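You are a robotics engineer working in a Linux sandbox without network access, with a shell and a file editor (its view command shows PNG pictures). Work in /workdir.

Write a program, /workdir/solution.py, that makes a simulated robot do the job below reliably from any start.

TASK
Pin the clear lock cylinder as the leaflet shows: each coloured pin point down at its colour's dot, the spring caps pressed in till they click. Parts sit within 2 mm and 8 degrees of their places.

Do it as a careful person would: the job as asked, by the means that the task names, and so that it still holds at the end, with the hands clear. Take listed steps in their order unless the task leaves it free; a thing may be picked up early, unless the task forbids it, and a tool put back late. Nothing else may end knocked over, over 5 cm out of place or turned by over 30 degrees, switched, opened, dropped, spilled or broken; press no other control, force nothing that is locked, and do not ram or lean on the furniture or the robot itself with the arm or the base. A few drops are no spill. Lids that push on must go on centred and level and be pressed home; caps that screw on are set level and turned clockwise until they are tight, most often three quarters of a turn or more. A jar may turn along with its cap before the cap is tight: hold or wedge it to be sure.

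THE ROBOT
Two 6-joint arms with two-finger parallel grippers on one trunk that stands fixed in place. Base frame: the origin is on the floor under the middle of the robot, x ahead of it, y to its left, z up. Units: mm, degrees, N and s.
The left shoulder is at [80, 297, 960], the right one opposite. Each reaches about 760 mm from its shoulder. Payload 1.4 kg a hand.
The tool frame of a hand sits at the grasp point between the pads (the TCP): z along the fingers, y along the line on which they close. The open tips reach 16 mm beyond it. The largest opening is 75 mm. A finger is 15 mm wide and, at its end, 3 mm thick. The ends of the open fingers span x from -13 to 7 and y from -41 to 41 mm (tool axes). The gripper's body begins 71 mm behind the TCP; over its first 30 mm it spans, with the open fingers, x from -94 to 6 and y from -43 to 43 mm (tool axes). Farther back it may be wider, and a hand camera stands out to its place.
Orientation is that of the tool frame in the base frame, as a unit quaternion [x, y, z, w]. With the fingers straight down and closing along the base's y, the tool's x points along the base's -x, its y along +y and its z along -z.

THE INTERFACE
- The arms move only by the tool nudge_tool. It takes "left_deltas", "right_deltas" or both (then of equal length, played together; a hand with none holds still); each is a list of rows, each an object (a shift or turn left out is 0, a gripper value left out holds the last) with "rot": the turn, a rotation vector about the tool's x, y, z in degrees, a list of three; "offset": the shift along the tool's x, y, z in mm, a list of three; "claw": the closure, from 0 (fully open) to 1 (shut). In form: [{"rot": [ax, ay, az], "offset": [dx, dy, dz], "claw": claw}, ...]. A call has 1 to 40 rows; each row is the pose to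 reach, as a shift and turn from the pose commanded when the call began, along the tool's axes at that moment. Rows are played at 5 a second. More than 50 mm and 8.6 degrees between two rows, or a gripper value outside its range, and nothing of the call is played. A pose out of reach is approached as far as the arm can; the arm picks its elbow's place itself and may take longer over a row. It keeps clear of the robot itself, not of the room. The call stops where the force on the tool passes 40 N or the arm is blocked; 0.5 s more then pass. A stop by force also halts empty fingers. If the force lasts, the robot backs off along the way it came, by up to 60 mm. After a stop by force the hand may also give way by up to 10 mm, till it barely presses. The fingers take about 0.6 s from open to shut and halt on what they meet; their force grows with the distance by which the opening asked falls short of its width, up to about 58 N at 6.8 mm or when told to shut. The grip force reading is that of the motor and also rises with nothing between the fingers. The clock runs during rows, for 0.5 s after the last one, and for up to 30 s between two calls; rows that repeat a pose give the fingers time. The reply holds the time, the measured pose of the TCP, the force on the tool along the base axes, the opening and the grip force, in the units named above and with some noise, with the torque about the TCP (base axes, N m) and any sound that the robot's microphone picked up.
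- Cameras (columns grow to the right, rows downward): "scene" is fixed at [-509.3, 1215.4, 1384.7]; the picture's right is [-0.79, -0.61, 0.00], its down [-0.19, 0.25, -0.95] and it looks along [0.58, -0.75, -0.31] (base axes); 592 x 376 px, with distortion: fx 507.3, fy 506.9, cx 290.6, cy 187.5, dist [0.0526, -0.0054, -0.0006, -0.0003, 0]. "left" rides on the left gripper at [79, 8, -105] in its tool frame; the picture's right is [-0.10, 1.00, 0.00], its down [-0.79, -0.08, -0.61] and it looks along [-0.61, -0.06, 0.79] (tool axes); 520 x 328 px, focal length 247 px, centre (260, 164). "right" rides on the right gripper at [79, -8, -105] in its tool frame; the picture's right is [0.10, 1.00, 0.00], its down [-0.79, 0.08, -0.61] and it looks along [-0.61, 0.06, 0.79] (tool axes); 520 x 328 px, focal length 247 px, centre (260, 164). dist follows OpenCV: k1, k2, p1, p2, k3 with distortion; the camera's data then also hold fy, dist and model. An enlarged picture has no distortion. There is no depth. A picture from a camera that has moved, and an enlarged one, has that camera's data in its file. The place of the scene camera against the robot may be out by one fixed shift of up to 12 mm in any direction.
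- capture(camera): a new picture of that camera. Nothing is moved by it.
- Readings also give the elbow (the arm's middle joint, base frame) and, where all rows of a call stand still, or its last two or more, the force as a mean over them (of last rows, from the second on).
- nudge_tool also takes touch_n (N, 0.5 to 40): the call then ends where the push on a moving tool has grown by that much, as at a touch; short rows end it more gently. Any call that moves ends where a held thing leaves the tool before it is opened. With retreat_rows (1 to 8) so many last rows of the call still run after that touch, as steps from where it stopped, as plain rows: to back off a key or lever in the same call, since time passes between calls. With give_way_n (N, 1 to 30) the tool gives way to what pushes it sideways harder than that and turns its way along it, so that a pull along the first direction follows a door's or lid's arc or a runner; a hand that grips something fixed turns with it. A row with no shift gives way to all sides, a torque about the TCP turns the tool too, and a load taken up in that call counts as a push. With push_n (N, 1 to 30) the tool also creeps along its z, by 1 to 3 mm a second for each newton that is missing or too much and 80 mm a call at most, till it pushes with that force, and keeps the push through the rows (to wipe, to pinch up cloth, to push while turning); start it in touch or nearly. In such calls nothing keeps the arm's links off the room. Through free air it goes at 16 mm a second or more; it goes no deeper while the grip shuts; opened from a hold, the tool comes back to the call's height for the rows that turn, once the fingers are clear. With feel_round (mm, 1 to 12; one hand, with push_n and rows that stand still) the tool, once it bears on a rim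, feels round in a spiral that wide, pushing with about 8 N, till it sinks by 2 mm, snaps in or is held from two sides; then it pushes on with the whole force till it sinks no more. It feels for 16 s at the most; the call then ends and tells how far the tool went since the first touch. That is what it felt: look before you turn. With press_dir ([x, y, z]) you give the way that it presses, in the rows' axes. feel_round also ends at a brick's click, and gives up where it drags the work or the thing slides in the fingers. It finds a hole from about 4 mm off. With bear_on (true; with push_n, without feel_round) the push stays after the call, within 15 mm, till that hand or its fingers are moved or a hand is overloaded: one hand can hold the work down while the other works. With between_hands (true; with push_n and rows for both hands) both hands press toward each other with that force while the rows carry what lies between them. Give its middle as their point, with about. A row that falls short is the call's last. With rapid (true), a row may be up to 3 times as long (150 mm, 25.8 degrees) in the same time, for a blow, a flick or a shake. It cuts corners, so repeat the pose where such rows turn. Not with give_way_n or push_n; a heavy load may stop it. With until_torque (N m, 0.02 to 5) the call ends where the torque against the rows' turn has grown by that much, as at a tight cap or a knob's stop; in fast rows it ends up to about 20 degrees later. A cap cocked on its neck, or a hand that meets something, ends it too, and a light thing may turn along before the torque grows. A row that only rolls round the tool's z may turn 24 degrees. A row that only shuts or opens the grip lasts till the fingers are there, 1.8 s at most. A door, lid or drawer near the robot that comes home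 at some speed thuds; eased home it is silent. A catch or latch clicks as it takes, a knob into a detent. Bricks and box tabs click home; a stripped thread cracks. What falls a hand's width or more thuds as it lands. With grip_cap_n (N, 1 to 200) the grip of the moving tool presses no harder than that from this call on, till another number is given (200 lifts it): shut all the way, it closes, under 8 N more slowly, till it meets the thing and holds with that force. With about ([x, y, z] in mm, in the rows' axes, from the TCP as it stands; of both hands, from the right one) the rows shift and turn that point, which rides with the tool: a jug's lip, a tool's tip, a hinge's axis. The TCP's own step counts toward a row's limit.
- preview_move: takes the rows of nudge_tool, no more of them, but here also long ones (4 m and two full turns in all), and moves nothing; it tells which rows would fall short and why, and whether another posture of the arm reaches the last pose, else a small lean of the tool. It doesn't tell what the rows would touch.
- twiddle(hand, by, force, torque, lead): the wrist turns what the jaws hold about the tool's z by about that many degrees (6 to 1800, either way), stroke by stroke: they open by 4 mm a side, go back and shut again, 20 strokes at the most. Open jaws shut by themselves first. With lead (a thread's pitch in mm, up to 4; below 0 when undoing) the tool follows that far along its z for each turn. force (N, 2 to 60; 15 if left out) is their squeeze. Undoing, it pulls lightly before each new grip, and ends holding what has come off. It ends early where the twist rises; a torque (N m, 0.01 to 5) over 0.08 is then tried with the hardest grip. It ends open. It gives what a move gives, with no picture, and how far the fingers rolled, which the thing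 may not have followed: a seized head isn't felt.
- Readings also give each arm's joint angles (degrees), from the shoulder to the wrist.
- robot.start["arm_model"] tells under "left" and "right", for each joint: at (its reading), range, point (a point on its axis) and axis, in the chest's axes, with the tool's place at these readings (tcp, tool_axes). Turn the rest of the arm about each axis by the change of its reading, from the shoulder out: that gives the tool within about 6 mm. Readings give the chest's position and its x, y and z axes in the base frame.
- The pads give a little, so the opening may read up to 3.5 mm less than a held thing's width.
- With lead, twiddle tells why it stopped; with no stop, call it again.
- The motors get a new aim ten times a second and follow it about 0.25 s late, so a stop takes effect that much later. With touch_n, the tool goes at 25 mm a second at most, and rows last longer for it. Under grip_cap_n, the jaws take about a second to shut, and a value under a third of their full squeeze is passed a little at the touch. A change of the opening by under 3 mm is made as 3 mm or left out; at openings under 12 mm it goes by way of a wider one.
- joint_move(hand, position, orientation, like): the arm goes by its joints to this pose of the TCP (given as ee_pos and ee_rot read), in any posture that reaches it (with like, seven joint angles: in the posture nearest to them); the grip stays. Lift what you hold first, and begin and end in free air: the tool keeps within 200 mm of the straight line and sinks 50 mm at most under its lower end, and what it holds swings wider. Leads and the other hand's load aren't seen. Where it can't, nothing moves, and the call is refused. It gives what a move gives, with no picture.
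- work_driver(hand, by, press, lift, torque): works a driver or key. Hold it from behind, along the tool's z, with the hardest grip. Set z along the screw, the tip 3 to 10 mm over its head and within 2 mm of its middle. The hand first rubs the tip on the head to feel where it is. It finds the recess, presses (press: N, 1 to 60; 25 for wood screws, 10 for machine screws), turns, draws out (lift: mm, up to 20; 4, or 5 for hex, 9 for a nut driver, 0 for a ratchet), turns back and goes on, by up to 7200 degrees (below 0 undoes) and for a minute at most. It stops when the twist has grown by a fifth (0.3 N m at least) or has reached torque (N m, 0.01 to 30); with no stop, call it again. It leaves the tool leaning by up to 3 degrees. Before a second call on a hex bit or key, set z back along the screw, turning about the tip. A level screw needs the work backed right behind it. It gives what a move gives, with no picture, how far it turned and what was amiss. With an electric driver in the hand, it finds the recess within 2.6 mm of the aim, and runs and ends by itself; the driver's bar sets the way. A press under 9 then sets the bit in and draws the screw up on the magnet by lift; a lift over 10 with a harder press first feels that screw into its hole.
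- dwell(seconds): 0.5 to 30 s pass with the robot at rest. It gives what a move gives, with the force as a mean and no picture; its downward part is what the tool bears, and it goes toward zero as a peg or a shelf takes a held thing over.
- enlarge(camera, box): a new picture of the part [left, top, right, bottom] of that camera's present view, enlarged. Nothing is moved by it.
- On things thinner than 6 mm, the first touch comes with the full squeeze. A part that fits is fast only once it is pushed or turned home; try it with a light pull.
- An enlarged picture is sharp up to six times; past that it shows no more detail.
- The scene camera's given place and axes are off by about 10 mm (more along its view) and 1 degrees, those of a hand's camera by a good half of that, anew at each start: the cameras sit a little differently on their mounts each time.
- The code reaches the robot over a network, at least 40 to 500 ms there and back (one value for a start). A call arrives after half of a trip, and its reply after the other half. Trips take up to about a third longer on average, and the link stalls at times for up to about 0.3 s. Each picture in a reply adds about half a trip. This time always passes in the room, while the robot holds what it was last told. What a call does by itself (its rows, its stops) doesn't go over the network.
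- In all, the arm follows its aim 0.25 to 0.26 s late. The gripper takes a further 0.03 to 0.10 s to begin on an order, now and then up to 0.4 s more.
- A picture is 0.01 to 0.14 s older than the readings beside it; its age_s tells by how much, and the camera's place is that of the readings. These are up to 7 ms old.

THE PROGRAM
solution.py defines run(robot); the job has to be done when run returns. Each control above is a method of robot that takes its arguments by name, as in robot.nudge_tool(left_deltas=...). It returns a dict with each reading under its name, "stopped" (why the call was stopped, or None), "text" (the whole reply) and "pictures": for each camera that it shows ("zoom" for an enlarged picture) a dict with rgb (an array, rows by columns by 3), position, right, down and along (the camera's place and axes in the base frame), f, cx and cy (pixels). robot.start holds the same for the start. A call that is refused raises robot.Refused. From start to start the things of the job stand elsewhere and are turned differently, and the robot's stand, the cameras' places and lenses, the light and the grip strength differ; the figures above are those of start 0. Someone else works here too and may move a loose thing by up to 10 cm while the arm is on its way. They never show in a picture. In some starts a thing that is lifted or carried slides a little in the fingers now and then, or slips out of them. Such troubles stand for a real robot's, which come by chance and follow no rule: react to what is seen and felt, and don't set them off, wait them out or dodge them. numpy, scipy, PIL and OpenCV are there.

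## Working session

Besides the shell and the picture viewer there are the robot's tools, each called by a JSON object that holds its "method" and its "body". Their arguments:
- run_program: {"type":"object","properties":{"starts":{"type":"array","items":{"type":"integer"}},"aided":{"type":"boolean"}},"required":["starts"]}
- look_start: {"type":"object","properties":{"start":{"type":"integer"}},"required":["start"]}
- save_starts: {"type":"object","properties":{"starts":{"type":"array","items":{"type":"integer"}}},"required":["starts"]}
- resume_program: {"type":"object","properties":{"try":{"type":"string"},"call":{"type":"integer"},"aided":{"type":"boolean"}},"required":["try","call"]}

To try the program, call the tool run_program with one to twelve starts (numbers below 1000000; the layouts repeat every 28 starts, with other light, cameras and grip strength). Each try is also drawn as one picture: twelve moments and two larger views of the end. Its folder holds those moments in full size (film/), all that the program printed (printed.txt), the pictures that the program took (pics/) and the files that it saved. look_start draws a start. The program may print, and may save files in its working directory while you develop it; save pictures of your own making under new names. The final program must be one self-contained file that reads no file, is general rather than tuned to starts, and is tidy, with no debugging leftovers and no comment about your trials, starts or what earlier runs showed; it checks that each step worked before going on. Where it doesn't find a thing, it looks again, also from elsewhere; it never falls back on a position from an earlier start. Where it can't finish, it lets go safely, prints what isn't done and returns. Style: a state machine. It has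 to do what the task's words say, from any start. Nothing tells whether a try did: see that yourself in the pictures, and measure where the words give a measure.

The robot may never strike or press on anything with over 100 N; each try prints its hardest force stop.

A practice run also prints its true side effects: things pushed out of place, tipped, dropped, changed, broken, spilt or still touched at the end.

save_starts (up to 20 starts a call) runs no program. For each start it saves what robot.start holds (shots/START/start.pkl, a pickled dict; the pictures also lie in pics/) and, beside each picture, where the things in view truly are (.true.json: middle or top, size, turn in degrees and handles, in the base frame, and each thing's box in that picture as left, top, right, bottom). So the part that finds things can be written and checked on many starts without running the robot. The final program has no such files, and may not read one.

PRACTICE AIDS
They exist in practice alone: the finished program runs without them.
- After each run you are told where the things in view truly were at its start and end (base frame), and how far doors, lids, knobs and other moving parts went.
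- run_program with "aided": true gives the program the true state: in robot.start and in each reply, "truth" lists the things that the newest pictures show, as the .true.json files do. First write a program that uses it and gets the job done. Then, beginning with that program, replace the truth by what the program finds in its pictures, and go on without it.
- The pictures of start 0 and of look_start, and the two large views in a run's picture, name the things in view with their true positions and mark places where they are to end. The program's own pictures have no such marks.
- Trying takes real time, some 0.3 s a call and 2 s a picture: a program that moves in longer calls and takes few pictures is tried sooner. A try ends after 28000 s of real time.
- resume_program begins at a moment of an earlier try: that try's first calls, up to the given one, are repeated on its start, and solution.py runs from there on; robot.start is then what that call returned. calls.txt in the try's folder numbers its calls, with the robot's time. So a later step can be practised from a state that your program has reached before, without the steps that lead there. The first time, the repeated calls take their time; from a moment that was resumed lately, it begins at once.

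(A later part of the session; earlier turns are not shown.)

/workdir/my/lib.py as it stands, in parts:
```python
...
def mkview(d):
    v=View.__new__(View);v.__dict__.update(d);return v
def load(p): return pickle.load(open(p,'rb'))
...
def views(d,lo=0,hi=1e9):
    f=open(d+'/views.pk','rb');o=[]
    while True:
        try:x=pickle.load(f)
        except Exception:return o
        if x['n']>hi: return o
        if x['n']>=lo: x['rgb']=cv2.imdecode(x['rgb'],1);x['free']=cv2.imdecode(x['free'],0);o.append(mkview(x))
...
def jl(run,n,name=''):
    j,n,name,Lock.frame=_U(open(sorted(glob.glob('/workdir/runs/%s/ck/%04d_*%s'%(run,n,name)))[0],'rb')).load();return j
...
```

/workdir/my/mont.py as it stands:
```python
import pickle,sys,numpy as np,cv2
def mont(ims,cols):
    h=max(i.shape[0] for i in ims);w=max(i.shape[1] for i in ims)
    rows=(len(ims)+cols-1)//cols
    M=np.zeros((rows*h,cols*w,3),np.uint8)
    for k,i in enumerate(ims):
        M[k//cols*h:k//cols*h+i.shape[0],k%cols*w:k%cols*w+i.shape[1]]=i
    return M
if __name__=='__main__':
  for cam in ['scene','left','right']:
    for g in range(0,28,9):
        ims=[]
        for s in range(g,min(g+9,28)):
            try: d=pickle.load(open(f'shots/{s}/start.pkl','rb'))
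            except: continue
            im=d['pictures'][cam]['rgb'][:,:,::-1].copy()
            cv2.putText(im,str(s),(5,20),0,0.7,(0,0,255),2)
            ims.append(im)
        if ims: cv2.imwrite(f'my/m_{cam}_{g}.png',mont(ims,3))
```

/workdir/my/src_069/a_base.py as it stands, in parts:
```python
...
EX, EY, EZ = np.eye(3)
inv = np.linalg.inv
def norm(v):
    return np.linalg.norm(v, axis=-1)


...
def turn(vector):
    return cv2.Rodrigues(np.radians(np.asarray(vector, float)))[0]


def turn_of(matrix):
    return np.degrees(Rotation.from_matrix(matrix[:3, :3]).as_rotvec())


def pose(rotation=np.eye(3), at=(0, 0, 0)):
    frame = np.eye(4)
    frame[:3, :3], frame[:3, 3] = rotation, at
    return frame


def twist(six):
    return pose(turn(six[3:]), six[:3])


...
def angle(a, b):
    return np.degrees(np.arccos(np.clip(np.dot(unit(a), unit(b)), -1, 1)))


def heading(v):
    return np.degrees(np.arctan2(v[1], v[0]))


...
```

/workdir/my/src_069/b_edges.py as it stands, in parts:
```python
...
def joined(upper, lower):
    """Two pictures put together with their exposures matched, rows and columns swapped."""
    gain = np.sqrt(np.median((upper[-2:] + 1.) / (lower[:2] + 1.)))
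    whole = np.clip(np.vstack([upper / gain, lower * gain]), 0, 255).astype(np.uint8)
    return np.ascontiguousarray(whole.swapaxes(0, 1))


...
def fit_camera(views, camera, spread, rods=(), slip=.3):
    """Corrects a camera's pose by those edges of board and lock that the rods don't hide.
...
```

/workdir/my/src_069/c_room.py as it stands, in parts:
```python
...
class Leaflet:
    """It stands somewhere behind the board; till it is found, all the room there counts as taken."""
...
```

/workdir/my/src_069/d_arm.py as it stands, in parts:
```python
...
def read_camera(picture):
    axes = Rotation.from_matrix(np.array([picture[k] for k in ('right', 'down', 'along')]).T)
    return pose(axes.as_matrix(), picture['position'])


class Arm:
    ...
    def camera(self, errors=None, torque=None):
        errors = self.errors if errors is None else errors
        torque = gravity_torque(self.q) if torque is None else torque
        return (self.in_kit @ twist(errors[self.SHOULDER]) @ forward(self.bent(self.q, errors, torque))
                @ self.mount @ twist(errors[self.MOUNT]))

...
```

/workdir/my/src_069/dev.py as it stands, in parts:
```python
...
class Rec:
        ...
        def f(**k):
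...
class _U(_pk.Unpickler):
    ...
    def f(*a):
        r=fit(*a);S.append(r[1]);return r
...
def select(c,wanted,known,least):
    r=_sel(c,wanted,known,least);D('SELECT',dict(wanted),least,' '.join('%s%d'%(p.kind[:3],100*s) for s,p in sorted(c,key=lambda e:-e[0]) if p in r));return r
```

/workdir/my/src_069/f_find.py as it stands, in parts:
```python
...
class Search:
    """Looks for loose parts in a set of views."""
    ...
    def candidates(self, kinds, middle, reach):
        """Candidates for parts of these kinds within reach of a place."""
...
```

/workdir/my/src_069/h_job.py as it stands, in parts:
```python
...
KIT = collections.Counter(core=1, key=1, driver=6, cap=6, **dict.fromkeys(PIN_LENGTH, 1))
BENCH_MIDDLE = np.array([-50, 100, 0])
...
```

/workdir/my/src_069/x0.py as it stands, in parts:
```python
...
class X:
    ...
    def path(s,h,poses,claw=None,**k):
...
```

{"method": "run_program", "body": {"starts": [3048,3056]}}

```text
start 3048: the program ran to its end; ended at 322 s after 155 calls; force stops 0; side effects: none; picture: runs/070_start3048/film.png
truly, at the start (base frame, mm): cylinder core middle [515.0, -329.0, 777.0], turned 10.0 degrees; giant key middle [632.0, -231.0, 780.0], turned -90.0 degrees; green key pin middle [436.0, 117.0, 763.0], turned -54.0 degrees; driver pin middle [580.0, 266.0, 761.0], turned -22.0 degrees; purple key pin middle [488.0, 113.0, 768.0], turned -32.0 degrees; driver pin middle [575.0, 190.0, 761.0], turned -90.0 degrees; orange key pin middle [526.0, 318.0, 754.0], turned 168.0 degrees; driver pin middle [549.0, 133.0, 761.0], turned 74.0 degrees; red key pin middle [460.0, 301.0, 750.0], turned -87.0 degrees; driver pin middle [647.0, 302.0, 746.0], turned -5.0 degrees; yellow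 key pin middle [416.0, 170.0, 762.0], turned 73.0 degrees; driver pin middle [662.0, 193.0, 761.0], turned -84.0 degrees; blue key pin middle [516.0, 178.0, 766.0], turned 39.0 degrees; driver pin middle [599.0, 100.0, 761.0], turned 174.0 degrees; spring cap middle [428.0, 68.0, 771.0], turned -90.0 degrees; spring cap middle [378.0, 47.0, 753.0], turned 149.0 degrees
truly, at the end (base frame, mm): cylinder core middle [515.0, -329.0, 777.0], turned 10.0 degrees; giant key middle [632.0, -231.0, 780.0], turned -90.0 degrees; green key pin middle [436.0, 117.0, 763.0], turned -54.0 degrees; driver pin middle [580.0, 266.0, 761.0], turned -22.0 degrees; purple key pin middle [488.0, 113.0, 768.0], turned -32.0 degrees; driver pin middle [575.0, 190.0, 761.0], turned -90.0 degrees; orange key pin middle [526.0, 318.0, 754.0], turned 168.0 degrees; driver pin middle [549.0, 133.0, 761.0], turned 74.0 degrees; red key pin middle [460.0, 301.0, 750.0], turned -87.0 degrees; driver pin middle [647.0, 302.0, 746.0], turned -5.0 degrees; yellow key pin middle [416.0, 170.0, 762.0], turned 73.0 degrees; blue key pin middle [516.0, 178.0, 766.0], turned 39.0 degrees; driver pin middle [599.0, 100.0, 761.0], turned 174.0 degrees; spring cap middle [428.0, 68.0, 771.0], turned -90.0 degrees; spring cap middle [428.0, 26.0, 771.0], turned 123.0 degrees; spring cap middle [428.0, -16.0, 771.0], turned -90.0 degrees

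start 3056: the program ran to its end; ended at 1494 s after 720 calls; force stops 0; side effects: none; picture: runs/070_start3056/film.png
truly, at the start (base frame, mm): cylinder core middle [461.0, -386.0, 777.0], turned 73.0 degrees; giant key middle [582.0, -331.0, 780.0], turned -90.0 degrees; green key pin middle [375.0, -1.0, 763.0], turned -20.0 degrees; driver pin middle [559.0, 158.0, 761.0], turned 39.0 degrees; purple key pin middle [440.0, 35.0, 768.0], turned -90.0 degrees; driver pin middle [493.0, 100.0, 757.0], turned 71.0 degrees; orange key pin middle [464.0, 203.0, 754.0], turned -29.0 degrees; driver pin middle [501.0, 53.0, 761.0], turned -6.0 degrees; red key pin middle [379.0, 198.0, 750.0], turned -28.0 degrees; driver pin middle [619.0, 228.0, 750.0], turned -28.0 degrees; yellow key pin middle [346.0, 120.0, 762.0], turned -136.0 degrees; driver pin middle [583.0, 90.0, 761.0], turned -90.0 degrees; blue key pin middle [440.0, 90.0, 766.0], turned -90.0 degrees; driver pin middle [612.0, 13.0, 761.0], turned 117.0 degrees; spring cap middle [378.0, -32.0, 771.0], turned -90.0 degrees; spring cap middle [348.0, -73.0, 758.0], turned 107.0 degrees
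truly, at the end (base frame, mm): cylinder core middle [494.0, -118.0, 798.0], turned -90.0 degrees; giant key middle [494.0, -151.0, 793.0], turned -90.0 degrees; green key pin middle [494.0, -64.0, 810.0], turned -60.0 degrees; driver pin middle [495.0, -83.0, 833.0], turned 13.0 degrees; purple key pin middle [495.0, -82.0, 806.0], turned -106.0 degrees; driver pin middle [495.0, -154.0, 833.0], turned 20.0 degrees; orange key pin middle [495.0, -101.0, 809.0], turned -59.0 degrees; driver pin middle [495.0, -101.0, 833.0], turned -18.0 degrees; red key pin middle [494.0, -119.0, 813.0], turned -87.0 degrees; driver pin middle [495.0, -65.0, 833.0], turned -55.0 degrees; yellow key pin middle [494.0, -136.0, 812.0], turned -167.0 degrees; driver pin middle [494.0, -137.0, 833.0], turned -121.0 degrees; blue key pin middle [495.0, -154.0, 807.0], turned -119.0 degrees; driver pin middle [494.0, -119.0, 833.0], turned 96.0 degrees; spring cap middle [495.0, -83.0, 863.0], turned -106.0 degrees; spring cap middle [495.0, -65.0, 863.0], turned 169.0 degrees
```

```bash
cd /workdir; echo 3048; grep -v "loc \|glide\|trim" runs/070_start3048/out.txt | cut -c1-900 | head -50; echo 3056; awk '/PLAN cap/{p=1} p' runs/070_start3056/out.txt | grep "PLAN\|Setback\|pinned\|Not done\|grip \|  fit" | cut -c1-170; grep -m1 LOOSE runs/070_start3056/out.txt | grep -o "cap([^)]*)"
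```

```text
3048
#0 == wake t=0
#46 == survey t=95
#103 leaflet (array([190., -56.]), np.float64(4.0))
#103 SELECT {'core': 1, 'key': 1, 'driver': 6, 'cap': 6, 'red': 1, 'yellow': 1, 'green': 1, 'orange': 1, 'blue': 1, 'purple': 1} 0.2 cap59 blu54 cap53 key52 yel50 red48 pur47 dri45 dri45 dri45 cap44 ora44 gre43 dri43 cap43 dri42 cor41 cap40 dri40 cap39
#103 LOOSE {} cap(-121.9,34.0,30.7 h-93 t0) cap(-121.9,118.0,30.8 h-132 t0) blue(-34.0,228.1,26.6 h18 t0) key(82.1,-181.2,44.7 [-0.5 -0.3 -0.2]) yellow(-133.9,220.0,22.2 h-76 t0) cap(-186.6,-48.0,7.2 h-68 t83) cap(-185.2,21.8,7.2 h-118 t84) red(-90.0,350.8,9.8 h167 t0) purple(-62.0,163.2,28.1 h-40 t0) cap(-92.9,-89.6,17.9 h-94 t84) driver(-0.9,182.9,21.1 h89 t0) driver(30.1,316.0,21.1 h144 t0) driver(25.0,240.0,21.2 h67 t0) cap(-172.1,96.5,13.3 h16 t61) orange(-23.9,367.9,14.2 h128 t0) green(-114.0,167.1,23.8 h-34 t0) driver(49.1,150.0,21.1 h-144 t0) driver(112.2,243.0,21.2 h-135 t0) core(-34.9,-279.5,38.3 [ -1.3  -1.3 100.2]) driver(97.0,352.1,6.0 h-94 t90)
#103 == read_dots t=172
#106 dots (('green', 'purple', 'orange', 'red', 'yellow', 'blue'), np.float64(0.4614393866905054))
#106 ('green', 'purple', 'orange', 'red', 'yellow', 'blue')
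#106 == rescue t=208
#106 PLAN cap(-172.1,96.5,13.3 h16 t61) left hole 7 cost 3.75 2.4 1.3 w 16 26 z [ 0.91  0.   -0.42] [-31.  43.  95.  34.  -4. -46.]
#106 == approach t=208
#110   fit 0.82 (0.82 1) cap(-171.9,96.5,13.7 h17 t59) d [ 0.2 -0.1  0.4] [-1.9  0.9  0. ]
#110   discord [0.02]
#110 == grasp t=222
#117     grip pad [-158.7   99.7   19. ] F [1.2, -1.7, -0.1] gap 14.1
#118 == carry t=237
#122   fit 0.73 (0.73 37) cap(14.5,-0.3,16.7 h179 t114) d [-0.1 -0.3 -0. ] [-0.4  0.7 -0. ]
#122 == drop_in t=242
#128     lean tip [-123.4   76.4   36.6] [-0.  -0.2] F [0.9, -1.1, 0.5] gap 14.1
#129     lean tip [-123.3   76.5   36.3] [ 0.2 -0. ] F [-0.6, 0.4, -0.6] gap 14.1
#134   fit 0.72 (0.72 37) cap(15.3,-0.2,15.6 h-179 t114) d [ 0.7  0.1 -1. ] [ 0.4 -0.5 -0. ]
#140     lean tip [-122.5   78.6   37.1] [-0.3 -0.1] F [-0.7, 0.6, 1.1] gap 14.1
#141     lean tip [-123.5   77.8   36.8] [-0.2 -0.1] F [0.2, 1.0, 0.4] gap 14.1
#146   fit 0.72 (0.72 37) cap(15.0,-0.1,16.0 h-179 t114) d [ 0.3  0.1 -0.4] [ 0.2  0.4 -0. ]
#153     grip pad [-119.8   74.2   59.1] F [-0.2, 0.7, 1.6] gap 26.2
#154 == rescue t=316
#154 == finish t=316
Not done: the core is not in; the key is not in; chamber 1 lacks its key pin; chamber 2 lacks its key pin; chamber 3 lacks its key pin; chamber 4 lacks its key pin; chamber 5 lacks its key pin; chamber 6 lacks its key pin
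calls 155 real 320 cpu 95
3056
#449 PLAN cap(-151.6,76.9,18.1 h-142 t85) left hole 0 cost 5.86 2.4 3.39 w 16 26 z [ 1.    0.   -0.09] [-61.  48.  87.  34.   3.  80.]
#452   fit 0.72 (0.72 35) cap(-151.8,76.8,18.6 h-142 t83) d [-0.1 -0.1  0.4] [-1.8  0.2 -0. ]
#460     grip pad [-164.1   68.5   15.5] F [-0.5, 0.5, 0.1] gap 14.4
#465   fit 0.69 (0.69 37) cap(15.2,-0.3,8.5 h179 t93) d [ 0.4 -0.3 -0.3] [-0.7  1.3  0. ]
#472     grip pad [ -2.8  82.8 152.1] F [0.9, 0.0, 1.9] gap 26.2
#474     grip pad [ -2.9  82.8 177.5] F [-0.1, 0.1, -1.3] gap 0.0
#483 PLAN cap(-122.0,118.1,30.6 h-57 t0) right hole 1 cost 3.2 1.2 1.99 w 16 26 z [ 0.26  0.   -0.97] [ 41.  38.  96.  35.  11. -52.]
#490   fit 0.97 (0.97 1) cap(-122.0,118.0,30.6 h-67 t0) d [ 0.  -0.1 -0. ] [ 0. -0.  0.]
#494     grip pad [-121.4  119.3   42.8] F [-1.7, -1.2, 0.4] gap 23.7
#495     grip pad [-121.5  119.4   42.9] F [-1.8, -1.1, -0.2] gap 25.6
Setback: the fingers missed the cap
#496 PLAN cap(-122.0,118.0,30.6 h-67 t0) right hole 1 cost 3.45 2.8 0.63 w 16 26 z [ 0.42  0.   -0.91] [ 41.  29. 112.  12.  -1.  -3.]
#499   fit 0.97 (0.97 1) cap(-121.9,118.2,30.5 h-96 t0) d [ 0.1  0.2 -0.2] [-0.1 -0.1 -0. ]
#502     grip pad [-120.1  119.6   45.8] F [-1.7, -1.0, -0.1] gap 14.4
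#507   fit 0.79 (0.79 1) cap(8.9,0.1,23.6 h-178 t154) d [ 0.9  0.1 -1.4] [ 0.6  0.5 -0. ]
#515     grip pad [ -5.1  67.6 152.2] F [2.1, 0.6, 1.4] gap 26.2
#517     grip pad [ -5.2  67.4 176.4] F [0.7, -0.2, -0.6] gap 0.0
#527 PLAN cap(-122.0,34.1,30.7 h-70 t0) right hole 3 cost 3.09 2.8 0.28 w 16 26 z [ 0.42  0.   -0.91] [ 31.  21. 125.   7.  -1.  -3.]
#530   fit 0.95 (0.95 1) cap(-122.0,34.0,30.5 h-78 t0) d [ 0.  -0.  -0.2] [-0.1 -0.1 -0. ]
#533     grip pad [-121.8   34.2   45.8] F [-0.8, -0.6, 0.4] gap 14.4
#538   fit 0.8 (0.80 1) cap(7.0,0.0,25.3 h179 t155) d [ 0.4  0.  -0.2] [-0.1  0.1 -0. ]
#546     grip pad [ -6.4  30.4 153.5] F [0.6, 0.2, -0.5] gap 26.6
#548     grip pad [ -6.4  30.5 179. ] F [1.3, -0.9, -1.3] gap 0.0
#559 PLAN cap(-151.9,-47.9,18.1 h-72 t84) right mat None cost 11.61 6 1.74 w 10.2 20.2 z [ 1.  0. -0.] [ 16.  15. 148.  -4.  -5.  83.]
#562   fit 0.76 (0.76 1) cap(-151.7,-47.9,18.0 h-72 t84) d [ 0.2 -0.  -0. ] [-0.5  0.  -0. ]
#568     grip pad [-154.7  -43.2   18.2] F [-0.6, 0.8, 3.2] gap 9.9
#572   fit 0.76 (0.72 37) cap(-4.8,0.0,11.8 h179 t88) d [ 1.   0.  -1.3] [-0.2  2.3 -0. ]
#575     grip pad [ -85.  -182.6   17.8] F [0.0, 0.2, 0.7] gap 19.8
#576 PLAN cap(-78.0,-182.4,18.0 h3 t84) right hole 5 cost 3.84 3.8 0.03 w 16 26 z [ 0.94  0.   -0.34] [ -3.  59.  69.  65.  -2. -10.]
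#579   fit 0.81 (0.41 35) cap(-81.2,-178.7,18.1 h2 t84) d [-3.2  3.6  0.1] [ 0.3 -0.5 90. ]
Setback: the cap lies otherwise than was thought
#580 PLAN cap(-81.2,-178.7,18.1 h2 t84) right hole 5 cost 11.61 7.0 4.61 w 16 26 z [ 0.98  0.   -0.17] [-13.  57.  74.  62.  26. -28.]
#583   fit 0.74 (0.74 1) cap(-81.1,-178.5,18.1 h3 t84) d [ 0.1  0.3 -0. ] [ 0.1  0.4 -0. ]
#587     grip pad [ -64.3 -177.5   22.4] F [-0.8, 0.4, 3.4] gap 14.1
#592   fit 0.77 (0.77 37) cap(17.0,-0.2,17.7 h179 t98) d [ 0.8 -0.2  0.4] [-0.7  1.1  0. ]
#600     grip pad [-10.6  -5.7 151.8] F [1.2, 0.6, 0.9] gap 26.2
#602     grip pad [-11.6  -7.4 176.9] F [-0.4, -0.7, -1.7] gap 0.0
#611 PLAN cap(-91.5,-74.9,18.1 h-106 t84) right mat None cost 14.66 7 1.54 w 37 47 z [ 0. -1. -0.] [ 14.  35. 109.  29. -10.  26.]
#614   fit 0.75 (0.75 1) cap(-91.3,-74.8,18.1 h-106 t84) d [ 0.2  0.1 -0.1] [-0.5  0.5  0. ]
#620     grip pad [-90.8 -74.8  19.4] F [-1.6, -0.3, 0.1] gap 35.5
#624   fit 0.84 (0.84 1) cap(0.6,0.3,12.8 h-89 t89) d [ 0.2  0.3 -0.3] [ 0.7 -0.4  0. ]
#628     grip pad [-101.6 -186.5   19.9] F [-0.5, 0.6, 0.5] gap 47.4
#629 PLAN cap(-102.8,-186.6,18.0 h5 t84) right hole 4 cost 3.68 3.6 0.07 w 16 26 z [ 0.91  0.   -0.42] [ -3.  59.  72.  68.  -4. -12.]
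#630     grip pad [-108.8 -186.3   49. ] F [0.5, 0.0, -0.4] gap 26.2
#633   fit 0.65 (0.19 35) cap(-105.5,-196.4,18.0 h-2 t83) d [-2.7 -9.8  0.1] [-0.8 -7.5  0. ]
Setback: the cap lies otherwise than was thought
#634 PLAN cap(-105.5,-196.4,18.0 h-2 t83) right hole 4 cost 9.22 6.2 3.01 w 16 26 z [ 0.98  0.   -0.17] [-15.  47.  90.  50.  18. -21.]
#637   fit 0.77 (0.77 1) cap(-105.4,-196.1,18.0 h-2 t84) d [ 0.1  0.3 -0. ] [ 0.6 -0.1 -0.8]
#642     grip pad [ -92.4 -196.1   20.5] F [-1.8, 0.0, 1.4] gap 14.4
#647   fit 0.79 (0.79 1) cap(13.5,-0.0,15.7 h179 t99) d [ 0.7 -0.   0.2] [-0.5  0.5 -0. ]
#655     grip pad [ -8.8  12.2 150.1] F [0.5, 0.4, 0.4] gap 26.2
#657     grip pad [ -9.5  12.1 175. ] F [-0.6, 1.3, -1.3] gap 0.0
#666 PLAN cap(-145.3,-6.9,18.0 h88 t85) right mat None cost 18.89 7 6.1 w 37 47 z [ 0.  1. -0.] [ 29.  18. 143. -10. -12.  25.]
#669   fit 0.76 (0.76 1) cap(-145.6,-6.5,18.4 h88 t84) d [-0.3  0.3  0.4] [-1.  -0.2  0. ]
#671     grip pad [-145.7   -5.7   21. ] F [-0.4, -0.3, 3.5] gap 35.2
#675   fit 0.7 (0.70 37) cap(0.9,-0.1,14.8 h90 t90) d [-0.  -0.1  0.4] [0.6 0.  0. ]
#678     grip pad [ -69.4 -190.4   21.1] F [-2.6, 0.9, 1.0] gap 47.4
#679 PLAN cap(-68.3,-189.2,18.0 h-12 t84) right hole 2 cost 3.89 3.8 0.04 w 16 26 z [ 0.94  0.   -0.34] [-7. 62. 64. 68.  0.  1.]
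#680     grip pad [ -74.2 -189.2   49.5] F [0.1, -1.3, -1.3] gap 26.2
#683   fit 0.76 (0.33 35) cap(-68.4,-180.6,17.6 h-4 t84) d [-0.1  8.6 -0.3] [-11.3   0.6 169.6]
Setback: the cap lies otherwise than was thought
#684 PLAN cap(-68.4,-180.6,17.6 h-4 t84) right hole 2 cost 11.64 6.2 5.38 w 16 26 z [ 0.98  0.   -0.17] [-11.  53.  79.  54.  17. -15.]
#687   fit 0.78 (0.78 1) cap(-68.4,-180.5,18.0 h-4 t84) d [-0.1  0.1  0.3] [0.  0.3 0.8]
#692     grip pad [ -52.7 -181.7   19.7] F [0.7, -0.7, 2.6] gap 14.4
#697   fit 0.77 (0.77 37) cap(16.4,0.1,14.1 h-179 t99) d [ 0.9  0.1 -1.1] [ 0.3  0.3 -0. ]
#704     grip pad [ -7.4  48.7 150.2] F [-0.4, 0.7, 0.2] gap 26.2
#706     grip pad [ -7.6  47.6 175. ] F [-0.6, 0.7, -1.1] gap 0.0
The cylinder is pinned.
cap(-122.0,118.1,30.6 h-57 t0)
cap(-122.0,34.1,30.7 h-70 t0)
cap(-91.5,-74.9,18.1 h-106 t84)
cap(-151.9,-47.9,18.1 h-72 t84)
cap(-145.3,-6.9,18.0 h88 t85)
cap(-151.6,76.9,18.1 h-142 t85)
```

```bash
cd /workdir; sed -n '46,150p' runs/069_start3048/calls.txt | awk '{printf "%s:%s:%s ", $1,$2,substr($4,1,3)}'; echo; echo; sed -n '46,125p' runs/070_start3048/calls.txt | awk '{printf "%s:%s:%s ", $1,$2,substr($4,1,3)}'; echo; ls runs/069_start3048/pics/*.png | sed 's#.*/##' | awk -F_ '$1+0>=90 && $1+0<=175' | sort -n| tr '\n' ' '; grep -n "def panorama" -B32 -A32 src/d_arm.py
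```

```text
46:91.2:nud 47:91.5:enl 48:97.4:nud 49:101.5:nud 50:101.8:enl 51:102.3:enl 52:102.8:enl 53:103.4:enl 54:109.7:nud 55:110.1:enl 56:110.6:enl 57:111.2:enl 58:111.7:enl 59:114.5:nud 60:114.8:enl 61:115.4:enl 62:116.0:enl 63:116.5:enl 64:119.2:nud 65:119.6:enl 66:120.2:enl 67:120.7:enl 68:121.2:enl 69:129.0:nud 70:136.1:nud 71:136.4:enl 72:137.0:enl 73:137.5:enl 74:138.0:enl 75:140.8:nud 76:141.2:enl 77:141.7:enl 78:142.3:enl 79:142.8:enl 80:145.5:nud 81:145.9:enl 82:146.4:enl 83:146.9:enl 84:147.4:enl 85:149.9:nud 86:150.3:enl 87:150.9:enl 88:151.4:enl 89:151.9:enl 90:155.1:nud 91:155.5:enl 92:156.0:enl 93:156.5:enl 94:157.0:enl 95:166.2:nud 96:168.1:nud 97:168.4:enl 98:169.0:enl 99:169.6:enl 100:170.1:enl 101:173.2:nud 102:173.6:enl 103:174.1:enl 104:174.6:enl 105:175.1:enl 106:212.8:nud 107:213.2:enl 108:213.7:enl 109:214.3:enl 110:214.9:enl 111:217.3:nud 112:217.7:enl 113:218.2:enl 114:218.8:enl 115:219.4:enl 116:228.6:nud 117:230.4:nud 118:230.8:enl 119:231.4:enl 120:231.9:enl 121:232.4:enl 122:235.1:nud 123:235.6:enl 124:236.1:enl 125:236.7:enl 126:237.2:enl 127:259.0:nud 128:259.4:cap 129:260.0:enl 130:266.8:nud 131:267.2:cap 132:267.7:enl 133:268.3:enl 134:271.7:nud 135:273.2:nud 136:274.9:nud 137:278.0:nud 138:284.5:nud 139:284.9:cap 140:285.5:enl 141:286.0:enl 142:289.1:nud 143:291.5:nud 144:292.6:nud 145:295.7:nud 146:304.8:nud 147:306.2:nud 148:306.6:cap 149:307.2:enl 150:307.7:enl 

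46:95.0:nud 47:99.0:nud 48:99.3:enl 49:99.9:enl 50:100.4:enl 51:100.9:enl 52:107.2:nud 53:107.6:enl 54:108.2:enl 55:108.8:enl 56:109.3:enl 57:112.1:nud 58:112.4:enl 59:113.0:enl 60:113.5:enl 61:114.1:enl 62:116.8:nud 63:117.2:enl 64:117.8:enl 65:118.3:enl 66:118.8:enl 67:126.8:nud 68:133.9:nud 69:134.3:enl 70:134.8:enl 71:135.4:enl 72:135.9:enl 73:138.8:nud 74:139.2:enl 75:139.7:enl 76:140.3:enl 77:140.8:enl 78:143.5:nud 79:144.0:enl 80:144.6:enl 81:145.1:enl 82:145.6:enl 83:148.2:nud 84:148.6:enl 85:149.1:enl 86:149.6:enl 87:150.2:enl 88:153.3:nud 89:153.8:enl 90:154.3:enl 91:154.9:enl 92:155.4:enl 93:164.6:nud 94:166.4:nud 95:166.8:enl 96:167.4:enl 97:168.0:enl 98:168.5:enl 99:171.6:nud 100:172.0:enl 101:172.5:enl 102:173.0:enl 103:173.7:enl 104:208.1:nud 105:208.5:cap 106:209.1:enl 107:216.1:nud 108:221.7:nud 109:222.1:cap 110:222.6:enl 111:225.0:nud 112:226.6:nud 113:228.8:nud 114:230.3:nud 115:231.8:nud 116:233.5:nud 117:234.8:nud 118:237.3:nud 119:242.4:nud 120:242.8:cap 121:243.4:enl 122:244.1:enl 123:251.3:nud 124:252.8:nud 125:254.3:nud 
090_zoom.png 091_zoom.png 092_zoom.png 093_zoom.png 095_zoom.png 096_zoom.png 097_zoom.png 098_zoom.png 101_zoom.png 102_zoom.png 103_zoom.png 104_zoom.png 106_zoom.png 107_zoom.png 108_zoom.png 109_zoom.png 112_zoom.png 113_zoom.png 114_zoom.png 115_zoom.png 119_zoom.png 120_zoom.png 121_zoom.png 122_zoom.png 124_zoom.png 125_zoom.png 126_zoom.png 127_zoom.png 131_zoom.png 132_zoom.png 133_zoom.png 134_zoom.png 136_zoom.png 137_zoom.png 138_zoom.png 139_zoom.png 143_zoom.png 144_zoom.png 145_zoom.png 146_zoom.png 148_zoom.png 149_zoom.png 150_zoom.png 151_zoom.png 154_right.png 155_zoom.png 157_right.png 158_zoom.png 159_zoom.png 166_right.png 167_zoom.png 168_zoom.png 136-
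137-    def learn(self, seen, information):
138-        """Takes a camera pose, found with this much information, into the arm's errors."""
139-        noise = inv(information + 1e-6 * np.eye(6)) + np.diag([.1, .1, .1, .02, .02, .02])**2
140-        before = self.errors
141-        for _ in range(3):
142-            slopes, step = self.camera_slopes(), inv(self.camera()) @ seen
143-            miss = np.r_[step[:3, 3], turn_of(step)]
144-            gain = self.spread @ slopes.T @ inv(slopes @ self.spread @ slopes.T + noise)
145-            self.errors = before + gain @ (miss + slopes @ (self.errors - before))
146-            if norm(miss) < 3:
147-                break
148-        self.spread = self.spread - gain @ slopes @ self.spread
149-        self.spread = (self.spread + self.spread.T) / 2
150-
151-    # ---- looking
152-
153-    def view_of(self, picture):
154-        self.crept |= stride(read_camera(picture), self.read_pose(self.reply) @ self.mount) > 2.3
155-        margin = 1 if self.knows_fingers else 8
156-        hidden = [apply(inv(self.lens), hull) for hull in hand_hulls(self.gap, margin)]
157-        return View(picture, None if self.in_kit is None else self.camera(), hidden)
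158-
159-    def snap(self):
160-        return self.view_of(self.robot.capture(camera=self.name)['pictures'][self.name])
161-
162-    def enlarge(self, pixel, times):
163-        half = self.wide.size / times / 2
164-        middle = np.clip(pixel, half, self.wide.size - half)
165-        box = np.rint(np.r_[middle - half, middle + half]).astype(int).tolist()
166-        return self.view_of(self.robot.enlarge(camera=self.name, box=box)['pictures']['zoom'])
167-
168:    def panorama(self):
169-        """The whole view at twice the detail, put together from its enlarged quarters."""
170-        w, h = (self.wide.size // 2).tolist()
171-        tiles = [[self.robot.enlarge(camera=self.name, box=[x, y, x + w, y + h])['pictures']['zoom']
172-                  for x in (0, w)] for y in (0, h)]
173-        whole = joined(*[joined(upper['rgb'], lower['rgb']) for upper, lower in zip(*tiles)])
174-        return self.view_of(dict(tiles[0][0], rgb=whole))
175-
176-    def close_up(self, point, span):
177-        """An enlarged view, span mm high, round a point."""
178-        wide = self.wide
179-        wide.camera = self.camera()
180-        return self.enlarge(wide.project(point), np.clip(wide.size[1] / span / wide.scale(point), 1.2, 6))
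181-
182-    def at_rest(self, take):
183-        """The views that take() returns, taken again if the arm has moved since its last readings."""
184-        for _ in range(3):
185-            self.crept = False
186-            views = take()
187-            if not self.crept:
188-                break
189-            self.note(self.robot.dwell(seconds=1))
190-        return views
191-
192-    def locate(self, views, rods=()):
193-        """Corrects the hand's place by views taken just now; tells how well they matched the kit."""
194-        slopes, camera = self.camera_slopes(), self.camera()
195-        spread = slopes @ self.spread @ slopes.T + np.diag([.15, .15, .15, .03, .03, .03])**2
196-        for widen, enough in ((1, .4), (12, .52)):
197-            x, information, share, lock = fit_camera(views, camera, spread * widen, rods, .3 * widen)
198-            if share > enough:
199-                break
200-        else:
```

```bash
cd /workdir; export OMP_NUM_THREADS=1 OPENBLAS_NUM_THREADS=1; sed -n 340,378p src/f_find.py; grep -n "^class View" -A50 src/*.py | cut -d- -f3- | head -70; grep -n "def read_camera" -A6 src/*.py; grep -n "def fit_camera" -A12 src/b_edges.py;  ls runs/070_start3048/pics/*.png | sed 's#.*/##' | sort -n| tr '\n' ' ' | cut -c1-1300; echo; ls runs/069_start3048/pics/*.png | sed 's#.*/##' | sort -n| tr '\n' ' ' | cut -c1-1300
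```

```text
        rims = np.vstack([rim + (side * EX, 0 * EX) for side in (-KEY_HALF, KEY_HALF)])
        frames, scores = self.climbed_keys(rims, frames, (2, 2, 12, 1, 2, 1))
        return self.vetted_keys(frames @ inv(middle), scores + 2 * paleness(frames, rim[:, 0]) - .2)

    def core(self, spots):
        """Candidates for the core, each rolled so that its mark lies where the views show red."""
        middles, axes = self.lying('core', spots, 48, 100)
        middles, axes = np.vstack([middles, middles - 18 * axes]), np.tile(axes, (2, 1))
        rolls = np.array([spin(roll) for roll in range(-100, 101, 2)])
        stripe, found = np.array([(0, 28, z, 0) for z in range(133, 144)], float), []
        for score, core in self.refine('core', middles, axes, 3, .07)[:4]:
            for _ in range(2):
                seen = tints(self.views, carried(core.frame @ rolls, stripe)[..., :3])
                redness = seen[:, 0] - seen[:, 1] + .5 * seen[:, 2]
                redness -= cv2.blur(redness, (1, 15)).ravel()
                core = Part('core', core.frame @ rolls[redness.argmax()])
                core, share = core.fit(self.views, np.diag([1.5, 1.5, 1.5, 2, 2, 4])**2)
            found.append(((score + share + redness.max()) / 3.2, core))
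        return found

    def candidates(self, kinds, middle, reach):
        """Candidates for parts of these kinds within reach of a place."""
        fine, coarse = (spots[norm((spots - middle)[:, :2]) < reach] for spots in map(bench_spots, (3, 6)))
        found = self.stowed() + self.small([kind for kind in kinds if kind in TINTS], fine)
        if 'key' in kinds:
            found += self.shifted_key()
            if max(score for score, part in found if part.kind == 'key') < .4:
                found += self.fallen_key(coarse) + self.standing_key(coarse)
        if 'core' in kinds:
            found += self.core(coarse[coarse[:, 1] < -40])
        return found


def bench_spots(step):
    spots = np.mgrid[BENCH_FRONT - 30:245:step, -550:505:step, 18:19].reshape(3, -1).T.astype(float)
    return spots[Leaflet.distance(spots) > 0]


def find_leaflet(views):
src/b_edges.py:4:class View:
    """One picture, with the camera's pose and the pixels that the hand hides."""

    def __init__(self, picture, camera=None, hidden=()):
        self.rgb = picture['rgb']
        self.f = picture['f']
        self.centre = np.array([picture['cx'], picture['cy']]) - .5
        self.size = np.array(self.rgb.shape[1::-1])
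        self.camera = camera
        self.free = np.ones(self.rgb.shape[:2], np.uint8)
        self.hide(hidden)

    def hide(self, bodies):
        for body in bodies:
            hull = cv2.convexHull(np.clip(self.pixels(body), -2e4, 2e4).astype(np.int32))
            cv2.fillConvexPoly(self.free, hull, 0)

    @property
    def eye(self):
        return self.camera[:3, 3]

    def smooth(self):
        return cv2.GaussianBlur(self.rgb.astype(np.float32), (0, 0), .8)

    def pixels(self, local):
        return local[..., :2] / np.maximum(local[..., 2:], 1) * self.f + self.centre

    def project(self, points):
        return self.pixels((np.asarray(points) - self.eye) @ self.camera[:3, :3])

    def ray(self, pixel):
        flat = (np.asarray(pixel, float) - self.centre) / self.f
        return unit(np.concatenate([flat, np.ones_like(flat[..., :1])], -1) @ self.camera[:3, :3].T)

    def at_height(self, pixel, z):
        ray = self.ray(pixel)
        return self.eye + ray * ((z - self.eye[2]) / np.minimum(ray[..., 2], -1e-3))[..., None]

    def scale(self, point):
        """Pixels to the millimetre at a point."""
        return self.f / np.maximum((np.asarray(point) - self.eye) @ self.camera[:3, 2], 1)

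    def shows(self, pixel, margin=3):
        inside = ((pixel > margin) & (pixel < self.size - 1 - margin)).all(-1)
        index = np.clip(pixel, 0, self.size - 1).astype(int)
        return inside & (self.free[index[..., 1], index[..., 0]] > 0)


def joined(upper, lower):
    """Two pictures put together with their exposures matched, rows and columns swapped."""
    gain = np.sqrt(np.median((upper[-2:] + 1.) / (lower[:2] + 1.)))
src/d_arm.py:12:def read_camera(picture):
src/d_arm.py-13-    axes = Rotation.from_matrix(np.array([picture[k] for k in ('right', 'down', 'along')]).T)
src/d_arm.py-14-    return pose(axes.as_matrix(), picture['position'])
src/d_arm.py-15-
src/d_arm.py-16-
src/d_arm.py-17-class Arm:
src/d_arm.py-18-    """One arm with its camera: learns where the hand truly is and moves it in the kit's frame."""
275:def fit_camera(views, camera, spread, rods=(), slip=.3):
276-    """Corrects a camera's pose by those edges of board and lock that the rods don't hide.
277-
278-    The lock may have slid by about slip mm. Returns what fit_edges does, and the lock's frame.
279-    """
280-    of_lock = [copy.copy(view) for view in views]
281-
282-    def model(x, view):
283-        return Lock.slid(*x[6:]) if view in of_lock else pose()
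284-
285-    def place(x, view):
286-        return inv(camera @ twist(x[:6])) @ model(x, view)
287-
000_left.png 000_right.png 000_scene.png 008_left.png 010_left.png 013_left.png 015_left.png 018_left.png 020_left.png 023_left.png 026_left.png 028_zoom.png 030_zoom.png 034_right.png 037_right.png 040_right.png 042_right.png 045_right.png 048_right.png 050_right.png 053_right.png 055_zoom.png 057_zoom.png 061_zoom.png 062_zoom.png 063_zoom.png 065_zoom.png 068_zoom.png 069_zoom.png 070_zoom.png 071_zoom.png 073_zoom.png 074_zoom.png 076_zoom.png 077_zoom.png 079_zoom.png 080_zoom.png 081_zoom.png 082_zoom.png 087_zoom.png 088_zoom.png 089_zoom.png 090_zoom.png 092_zoom.png 093_zoom.png 094_zoom.png 095_zoom.png 098_zoom.png 099_zoom.png 100_zoom.png 101_zoom.png 103_zoom.png 104_zoom.png 105_zoom.png 106_zoom.png 109_zoom.png 110_zoom.png 111_zoom.png 112_zoom.png 116_zoom.png 117_zoom.png 118_zoom.png 119_zoom.png 121_zoom.png 122_zoom.png 123_zoom.png 124_zoom.png 128_right.png 129_zoom.png 133_left.png 134_zoom.png 145_left.png 146_zoom.png 147_zoom.png 159_left.png 160_zoom.png 161_zoom.png 172_left.png 174_zoom.png 175_zoom.png 

000_left.png 000_right.png 000_scene.png 008_left.png 010_left.png 013_left.png 015_left.png 018_left.png 020_left.png 023_left.png 026_left.png 028_zoom.png 030_zoom.png 034_right.png 037_right.png 040_right.png 042_right.png 045_right.png 048_right.png 050_right.png 053_right.png 055_right.png 058_zoom.png 060_zoom.png 064_zoom.png 065_zoom.png 066_zoom.png 068_zoom.png 071_zoom.png 072_zoom.png 073_zoom.png 074_zoom.png 076_zoom.png 077_zoom.png 078_zoom.png 080_zoom.png 082_zoom.png 083_zoom.png 084_zoom.png 085_zoom.png 090_zoom.png 091_zoom.png 092_zoom.png 093_zoom.png 095_zoom.png 096_zoom.png 097_zoom.png 098_zoom.png 101_zoom.png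 102_zoom.png 103_zoom.png 104_zoom.png 106_zoom.png 107_zoom.png 108_zoom.png 109_zoom.png 112_zoom.png 113_zoom.png 114_zoom.png 115_zoom.png 119_zoom.png 120_zoom.png 121_zoom.png 122_zoom.png 124_zoom.png 125_zoom.png 126_zoom.png 127_zoom.png 131_zoom.png 132_zoom.png 133_zoom.png 134_zoom.png 136_zoom.png 137_zoom.png 138_zoom.png 139_zoom.png 143_zoom.png 144_zoom.png 145_zoom.png 146_zoom.png 148_zoom.png 149_zoom.png 150_zoom.png 151_zoom.png 154_right.png 155_zoom.png 157_right.png 158_zoom.png 159_zoom.png 166_right.png 167_zoom.png 168_zoom.png 177_right.png 178_zoom.png 179_zoom.png 188_right.png 189_zoom.png 190_zoom.png 209_right.
```

```bash
cd /workdir; export OMP_NUM_THREADS=1 OPENBLAS_NUM_THREADS=1; grep -n "^def select" -A22 src/*.py | cut -d- -f3-; grep -n "^def overlap" -A8 src/*.py | cut -d- -f3-
cat > my/re48.py <<'E'
exec(open('/workdir/my/lib.py').read())
from PIL import Image
def tiles(run,lo,hi):
    F=[f for f in sorted(glob.glob('/workdir/runs/%s/pics/*_zoom.png'%run),key=lambda f:int(os.path.basename(f).split('_')[0])) if lo<=int(os.path.basename(f).split('_')[0])<=hi]
    out=[]
    for k in range(0,len(F),4):
        T=[dict(json.load(open(f[:-3]+'json')),rgb=np.array(Image.open(f).convert('RGB'))) for f in F[k:k+4]]
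        out.append(dict(T[0],rgb=joined(joined(T[0]['rgb'],T[2]['rgb']),joined(T[1]['rgb'],T[3]['rgb']))))
    return out
j=jl('070_start3048',103)
D=[v for v in views('/workdir/runs/070_start3048',46,103) if v.size[0]>1000]
A=tiles('070_start3048',61,124);B=tiles('069_start3048',64,127);print(len(D),len(A),len(B))
V=[]
for d,a,b in zip(D,A,B):
    step=inv(read_camera(a))@read_camera(b);v=mkview(dict(d.__dict__));v.rgb=b['rgb'];v.camera=d.camera@step
    for v_ in (d,v):
        for s in (4,1):
            x,_,share,_=fit_camera([v_],v_.camera,np.diag([s,s,s,.2*s,.2*s,.2*s])**2);v_.camera=v_.camera@twist(x[:6])
    print(step[:3,3].round(1),turn_of(step).round(1),round(share,2));V.append(v)
pickle.dump(([v.__dict__ for v in V],[v.__dict__ for v in D]),open('/workdir/my/v48.pkl','wb'))
Leaflet.frame=pose(turn(4*EZ),(190,-56,0))
def pd(p): return '%s(%.1f,%.1f,%.1f h%d t%d)'%(p.kind,*p.middle,heading(p.axis),angle(p.axis,EZ))
for W in (V,D):
    c=Search(W).candidates(KIT,BENCH_MIDDLE,680);S=select(c,KIT,[],.2)
    print(KIT-collections.Counter(p.kind for p in S))
    for s,p in sorted(c,key=lambda e:-e[0]):
        if p.kind=='cap' or p in S or norm(p.middle-(-172,96,13))<25: print('  %.2f'%s,pd(p),'*'*(p in S))
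E
timeout 500 python3 my/re48.py
```

```text
src/dev.py:135:def select(c,wanted,known,least):
    r=_sel(c,wanted,known,least);D('SELECT',dict(wanted),least,' '.join('%s%d'%(p.kind[:3],100*s) for s,p in sorted(c,key=lambda e:-e[0]) if p in r));return r

src/f_find.py:518:def select(candidates, wanted, known, least):
    """The best candidates that fill the wanted numbers of each kind without overlapping."""
    wanted, chosen = collections.Counter(wanted), []
    for score, part in sorted(candidates, key=lambda entry: -entry[0] - .06 * (entry[1].kind == 'cap')):
        if score > least and wanted[part.kind] and not any(overlap(part, other) for other in known + chosen):
            wanted[part.kind] -= 1
            chosen.append(part)
    return chosen
src/f_find.py:513:def overlap(a, b):
    ours, theirs = (carried(part.frame, part.balls()) for part in (a, b))
    return (norm(ours[:, None, :3] - theirs[:, :3]) < .65 * (ours[:, 3:] + theirs[:, 3])).any()


def select(candidates, wanted, known, least):
    """The best candidates that fill the wanted numbers of each kind without overlapping."""
    wanted, chosen = collections.Counter(wanted), []
    for score, part in sorted(candidates, key=lambda entry: -entry[0] - .06 * (entry[1].kind == 'cap')):
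11 11 11
[-0.   0.6 -0. ] [ 0.1  0.1 -0.1] 0.87
[-1.  -0.5 -0.8] [ 0.2 -0.4 -0.1] 0.96
[ 0.1 -1.4  1.8] [-0.1 -0.  -0. ] 0.93
[-0.3 -0.4 -0.3] [ 0.   0.  -0.1] 1.0
[ 0.4 -1.1  0.8] [-0.2 -0.1  0.2] 0.82
[-0.5 -1.  -0.2] [-0.2  0.1 -0.1] 0.77
[-0.9  0.4  0.4] [ 0.  -0.3 -0.1] 0.77
[ 1.8 -0.3  0.7] [-0.2 -0.1  0.1] 0.83
[-0.1 -0.6  0.1] [-0.1 -0.2  0.1] 0.85
[ 0.7 -0.6  0.8] [-0.1 -0.1  0.1] 0.88
[ 0.1 -0.1  1. ] [0.  0.2 0. ] 0.94
Counter()
  0.61 cap(-122.0,34.0,30.6 h-169 t0) *
  0.58 cap(-122.0,118.0,30.6 h-138 t0) *
  0.55 blue(-34.0,228.1,26.6 h-33 t0) *
  0.53 key(82.4,-181.2,44.8 h-90 t89) *
  0.51 yellow(-133.9,220.0,22.1 h-126 t0) *
  0.48 red(-90.0,350.7,9.7 h160 t0) *
  0.47 purple(-62.0,163.1,28.0 h-44 t0) *
  0.46 driver(25.0,240.0,21.1 h-99 t0) *
  0.46 driver(-1.0,182.9,21.1 h-8 t0) *
  0.45 driver(30.0,316.0,21.2 h142 t0) *
  0.44 orange(-23.9,368.1,14.2 h130 t0) *
  0.43 green(-114.0,167.0,23.6 h-52 t0) *
  0.43 cap(-186.8,-47.8,7.0 h-68 t83) *
  0.43 driver(49.0,150.0,21.0 h-139 t0) *
  0.43 cap(-185.2,21.6,7.1 h-118 t84) *
  0.42 driver(112.2,243.0,21.1 h-102 t0) *
  0.41 cap(-92.9,-89.6,18.1 h-94 t84) *
  0.41 core(-34.4,-279.5,38.1 h10 t88) *
  0.40 driver(97.0,352.2,6.1 h85 t89) *
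  0.39 cap(-171.8,96.5,13.3 h16 t60) *
  0.27 yellow(-165.3,96.7,16.6 h10 t54) 
  0.27 cap(-179.1,30.5,6.6 h-106 t83) 
  0.27 cap(-189.7,-37.9,6.8 h-66 t84) 
  0.25 cap(-192.0,-32.9,7.0 h103 t84) 
  0.24 yellow(-163.0,97.8,17.9 h-176 t120) 
  0.24 cap(-176.3,34.9,6.9 h58 t84) 
  0.22 cap(-192.0,-28.8,6.9 h100 t84) 
  0.21 cap(-191.2,2.4,7.0 h83 t83) 
  0.20 cap(-182.3,-67.5,6.9 h94 t84) 
  0.18 cap(17.0,170.3,21.0 h84 t66) 
  0.17 cap(-93.2,-101.6,29.6 h48 t179) 
  0.04 cap(-123.4,-91.6,31.1 h159 t1) 
  -0.00 cap(-122.3,77.5,31.0 h102 t0) 
  -0.04 cap(-120.6,-9.0,30.4 h-28 t1) 
  -0.06 cap(-123.6,-50.1,30.9 h175 t1) 
Counter()
  0.60 cap(-122.0,34.0,30.6 h-110 t0) *
  0.55 cap(-121.9,118.0,30.6 h-146 t0) *
  0.55 blue(-34.0,228.1,26.5 h22 t0) *
  0.53 key(82.4,-181.2,44.9 h-90 t89) *
  0.51 yellow(-133.9,220.0,22.1 h-86 t0) *
  0.48 red(-89.9,350.7,9.7 h113 t0) *
  0.47 purple(-62.0,163.2,28.0 h-50 t0) *
  0.46 driver(-1.0,182.9,21.1 h91 t0) *
  0.45 driver(25.0,240.0,21.2 h61 t0) *
  0.45 driver(30.0,315.9,21.2 h145 t0) *
  0.44 orange(-23.9,367.9,14.2 h125 t0) *
  0.43 driver(49.0,150.0,21.1 h-128 t0) *
  0.43 green(-114.0,167.0,23.6 h-43 t0) *
  0.43 cap(-185.2,21.8,7.1 h-118 t84) *
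  0.42 cap(-186.8,-47.8,7.0 h-68 t83) *
  0.42 driver(112.3,243.0,21.0 h-113 t0) *
  0.40 cap(-92.9,-89.7,18.0 h-94 t84) *
  0.40 core(-34.4,-279.5,38.2 h10 t88) *
  0.40 driver(96.9,352.2,6.1 h-94 t90) *
  0.39 cap(-172.1,96.5,13.3 h16 t61) *
  0.29 yellow(-165.3,96.7,16.7 h11 t54) 
  0.27 cap(-179.7,28.9,6.8 h-106 t84) 
  0.26 yellow(-162.9,97.8,17.9 h-172 t120) 
  0.26 cap(-189.3,-37.5,6.8 h-66 t84) 
  0.24 cap(-192.1,-30.0,7.1 h99 t84) 
  0.23 cap(-176.0,35.3,6.7 h60 t84) 
  0.21 cap(-191.0,2.8,7.0 h83 t84) 
  0.20 cap(-181.5,-67.2,6.9 h98 t84) 
  0.18 cap(-132.0,220.8,29.6 h74 t179) 
  0.17 cap(-12.5,-314.3,6.9 h0 t84) 
  0.17 cap(-88.8,-108.4,17.9 h98 t84) 
  0.17 cap(-92.1,-101.7,29.6 h119 t179) 
  0.04 cap(-123.4,-91.5,31.0 h157 t1) 
  0.03 cap(-122.4,77.6,31.1 h110 t0) 
  -0.04 cap(-120.5,-8.8,30.4 h-23 t1) 
  -0.05 cap(-123.5,-50.4,30.9 h-170 t1) 
```

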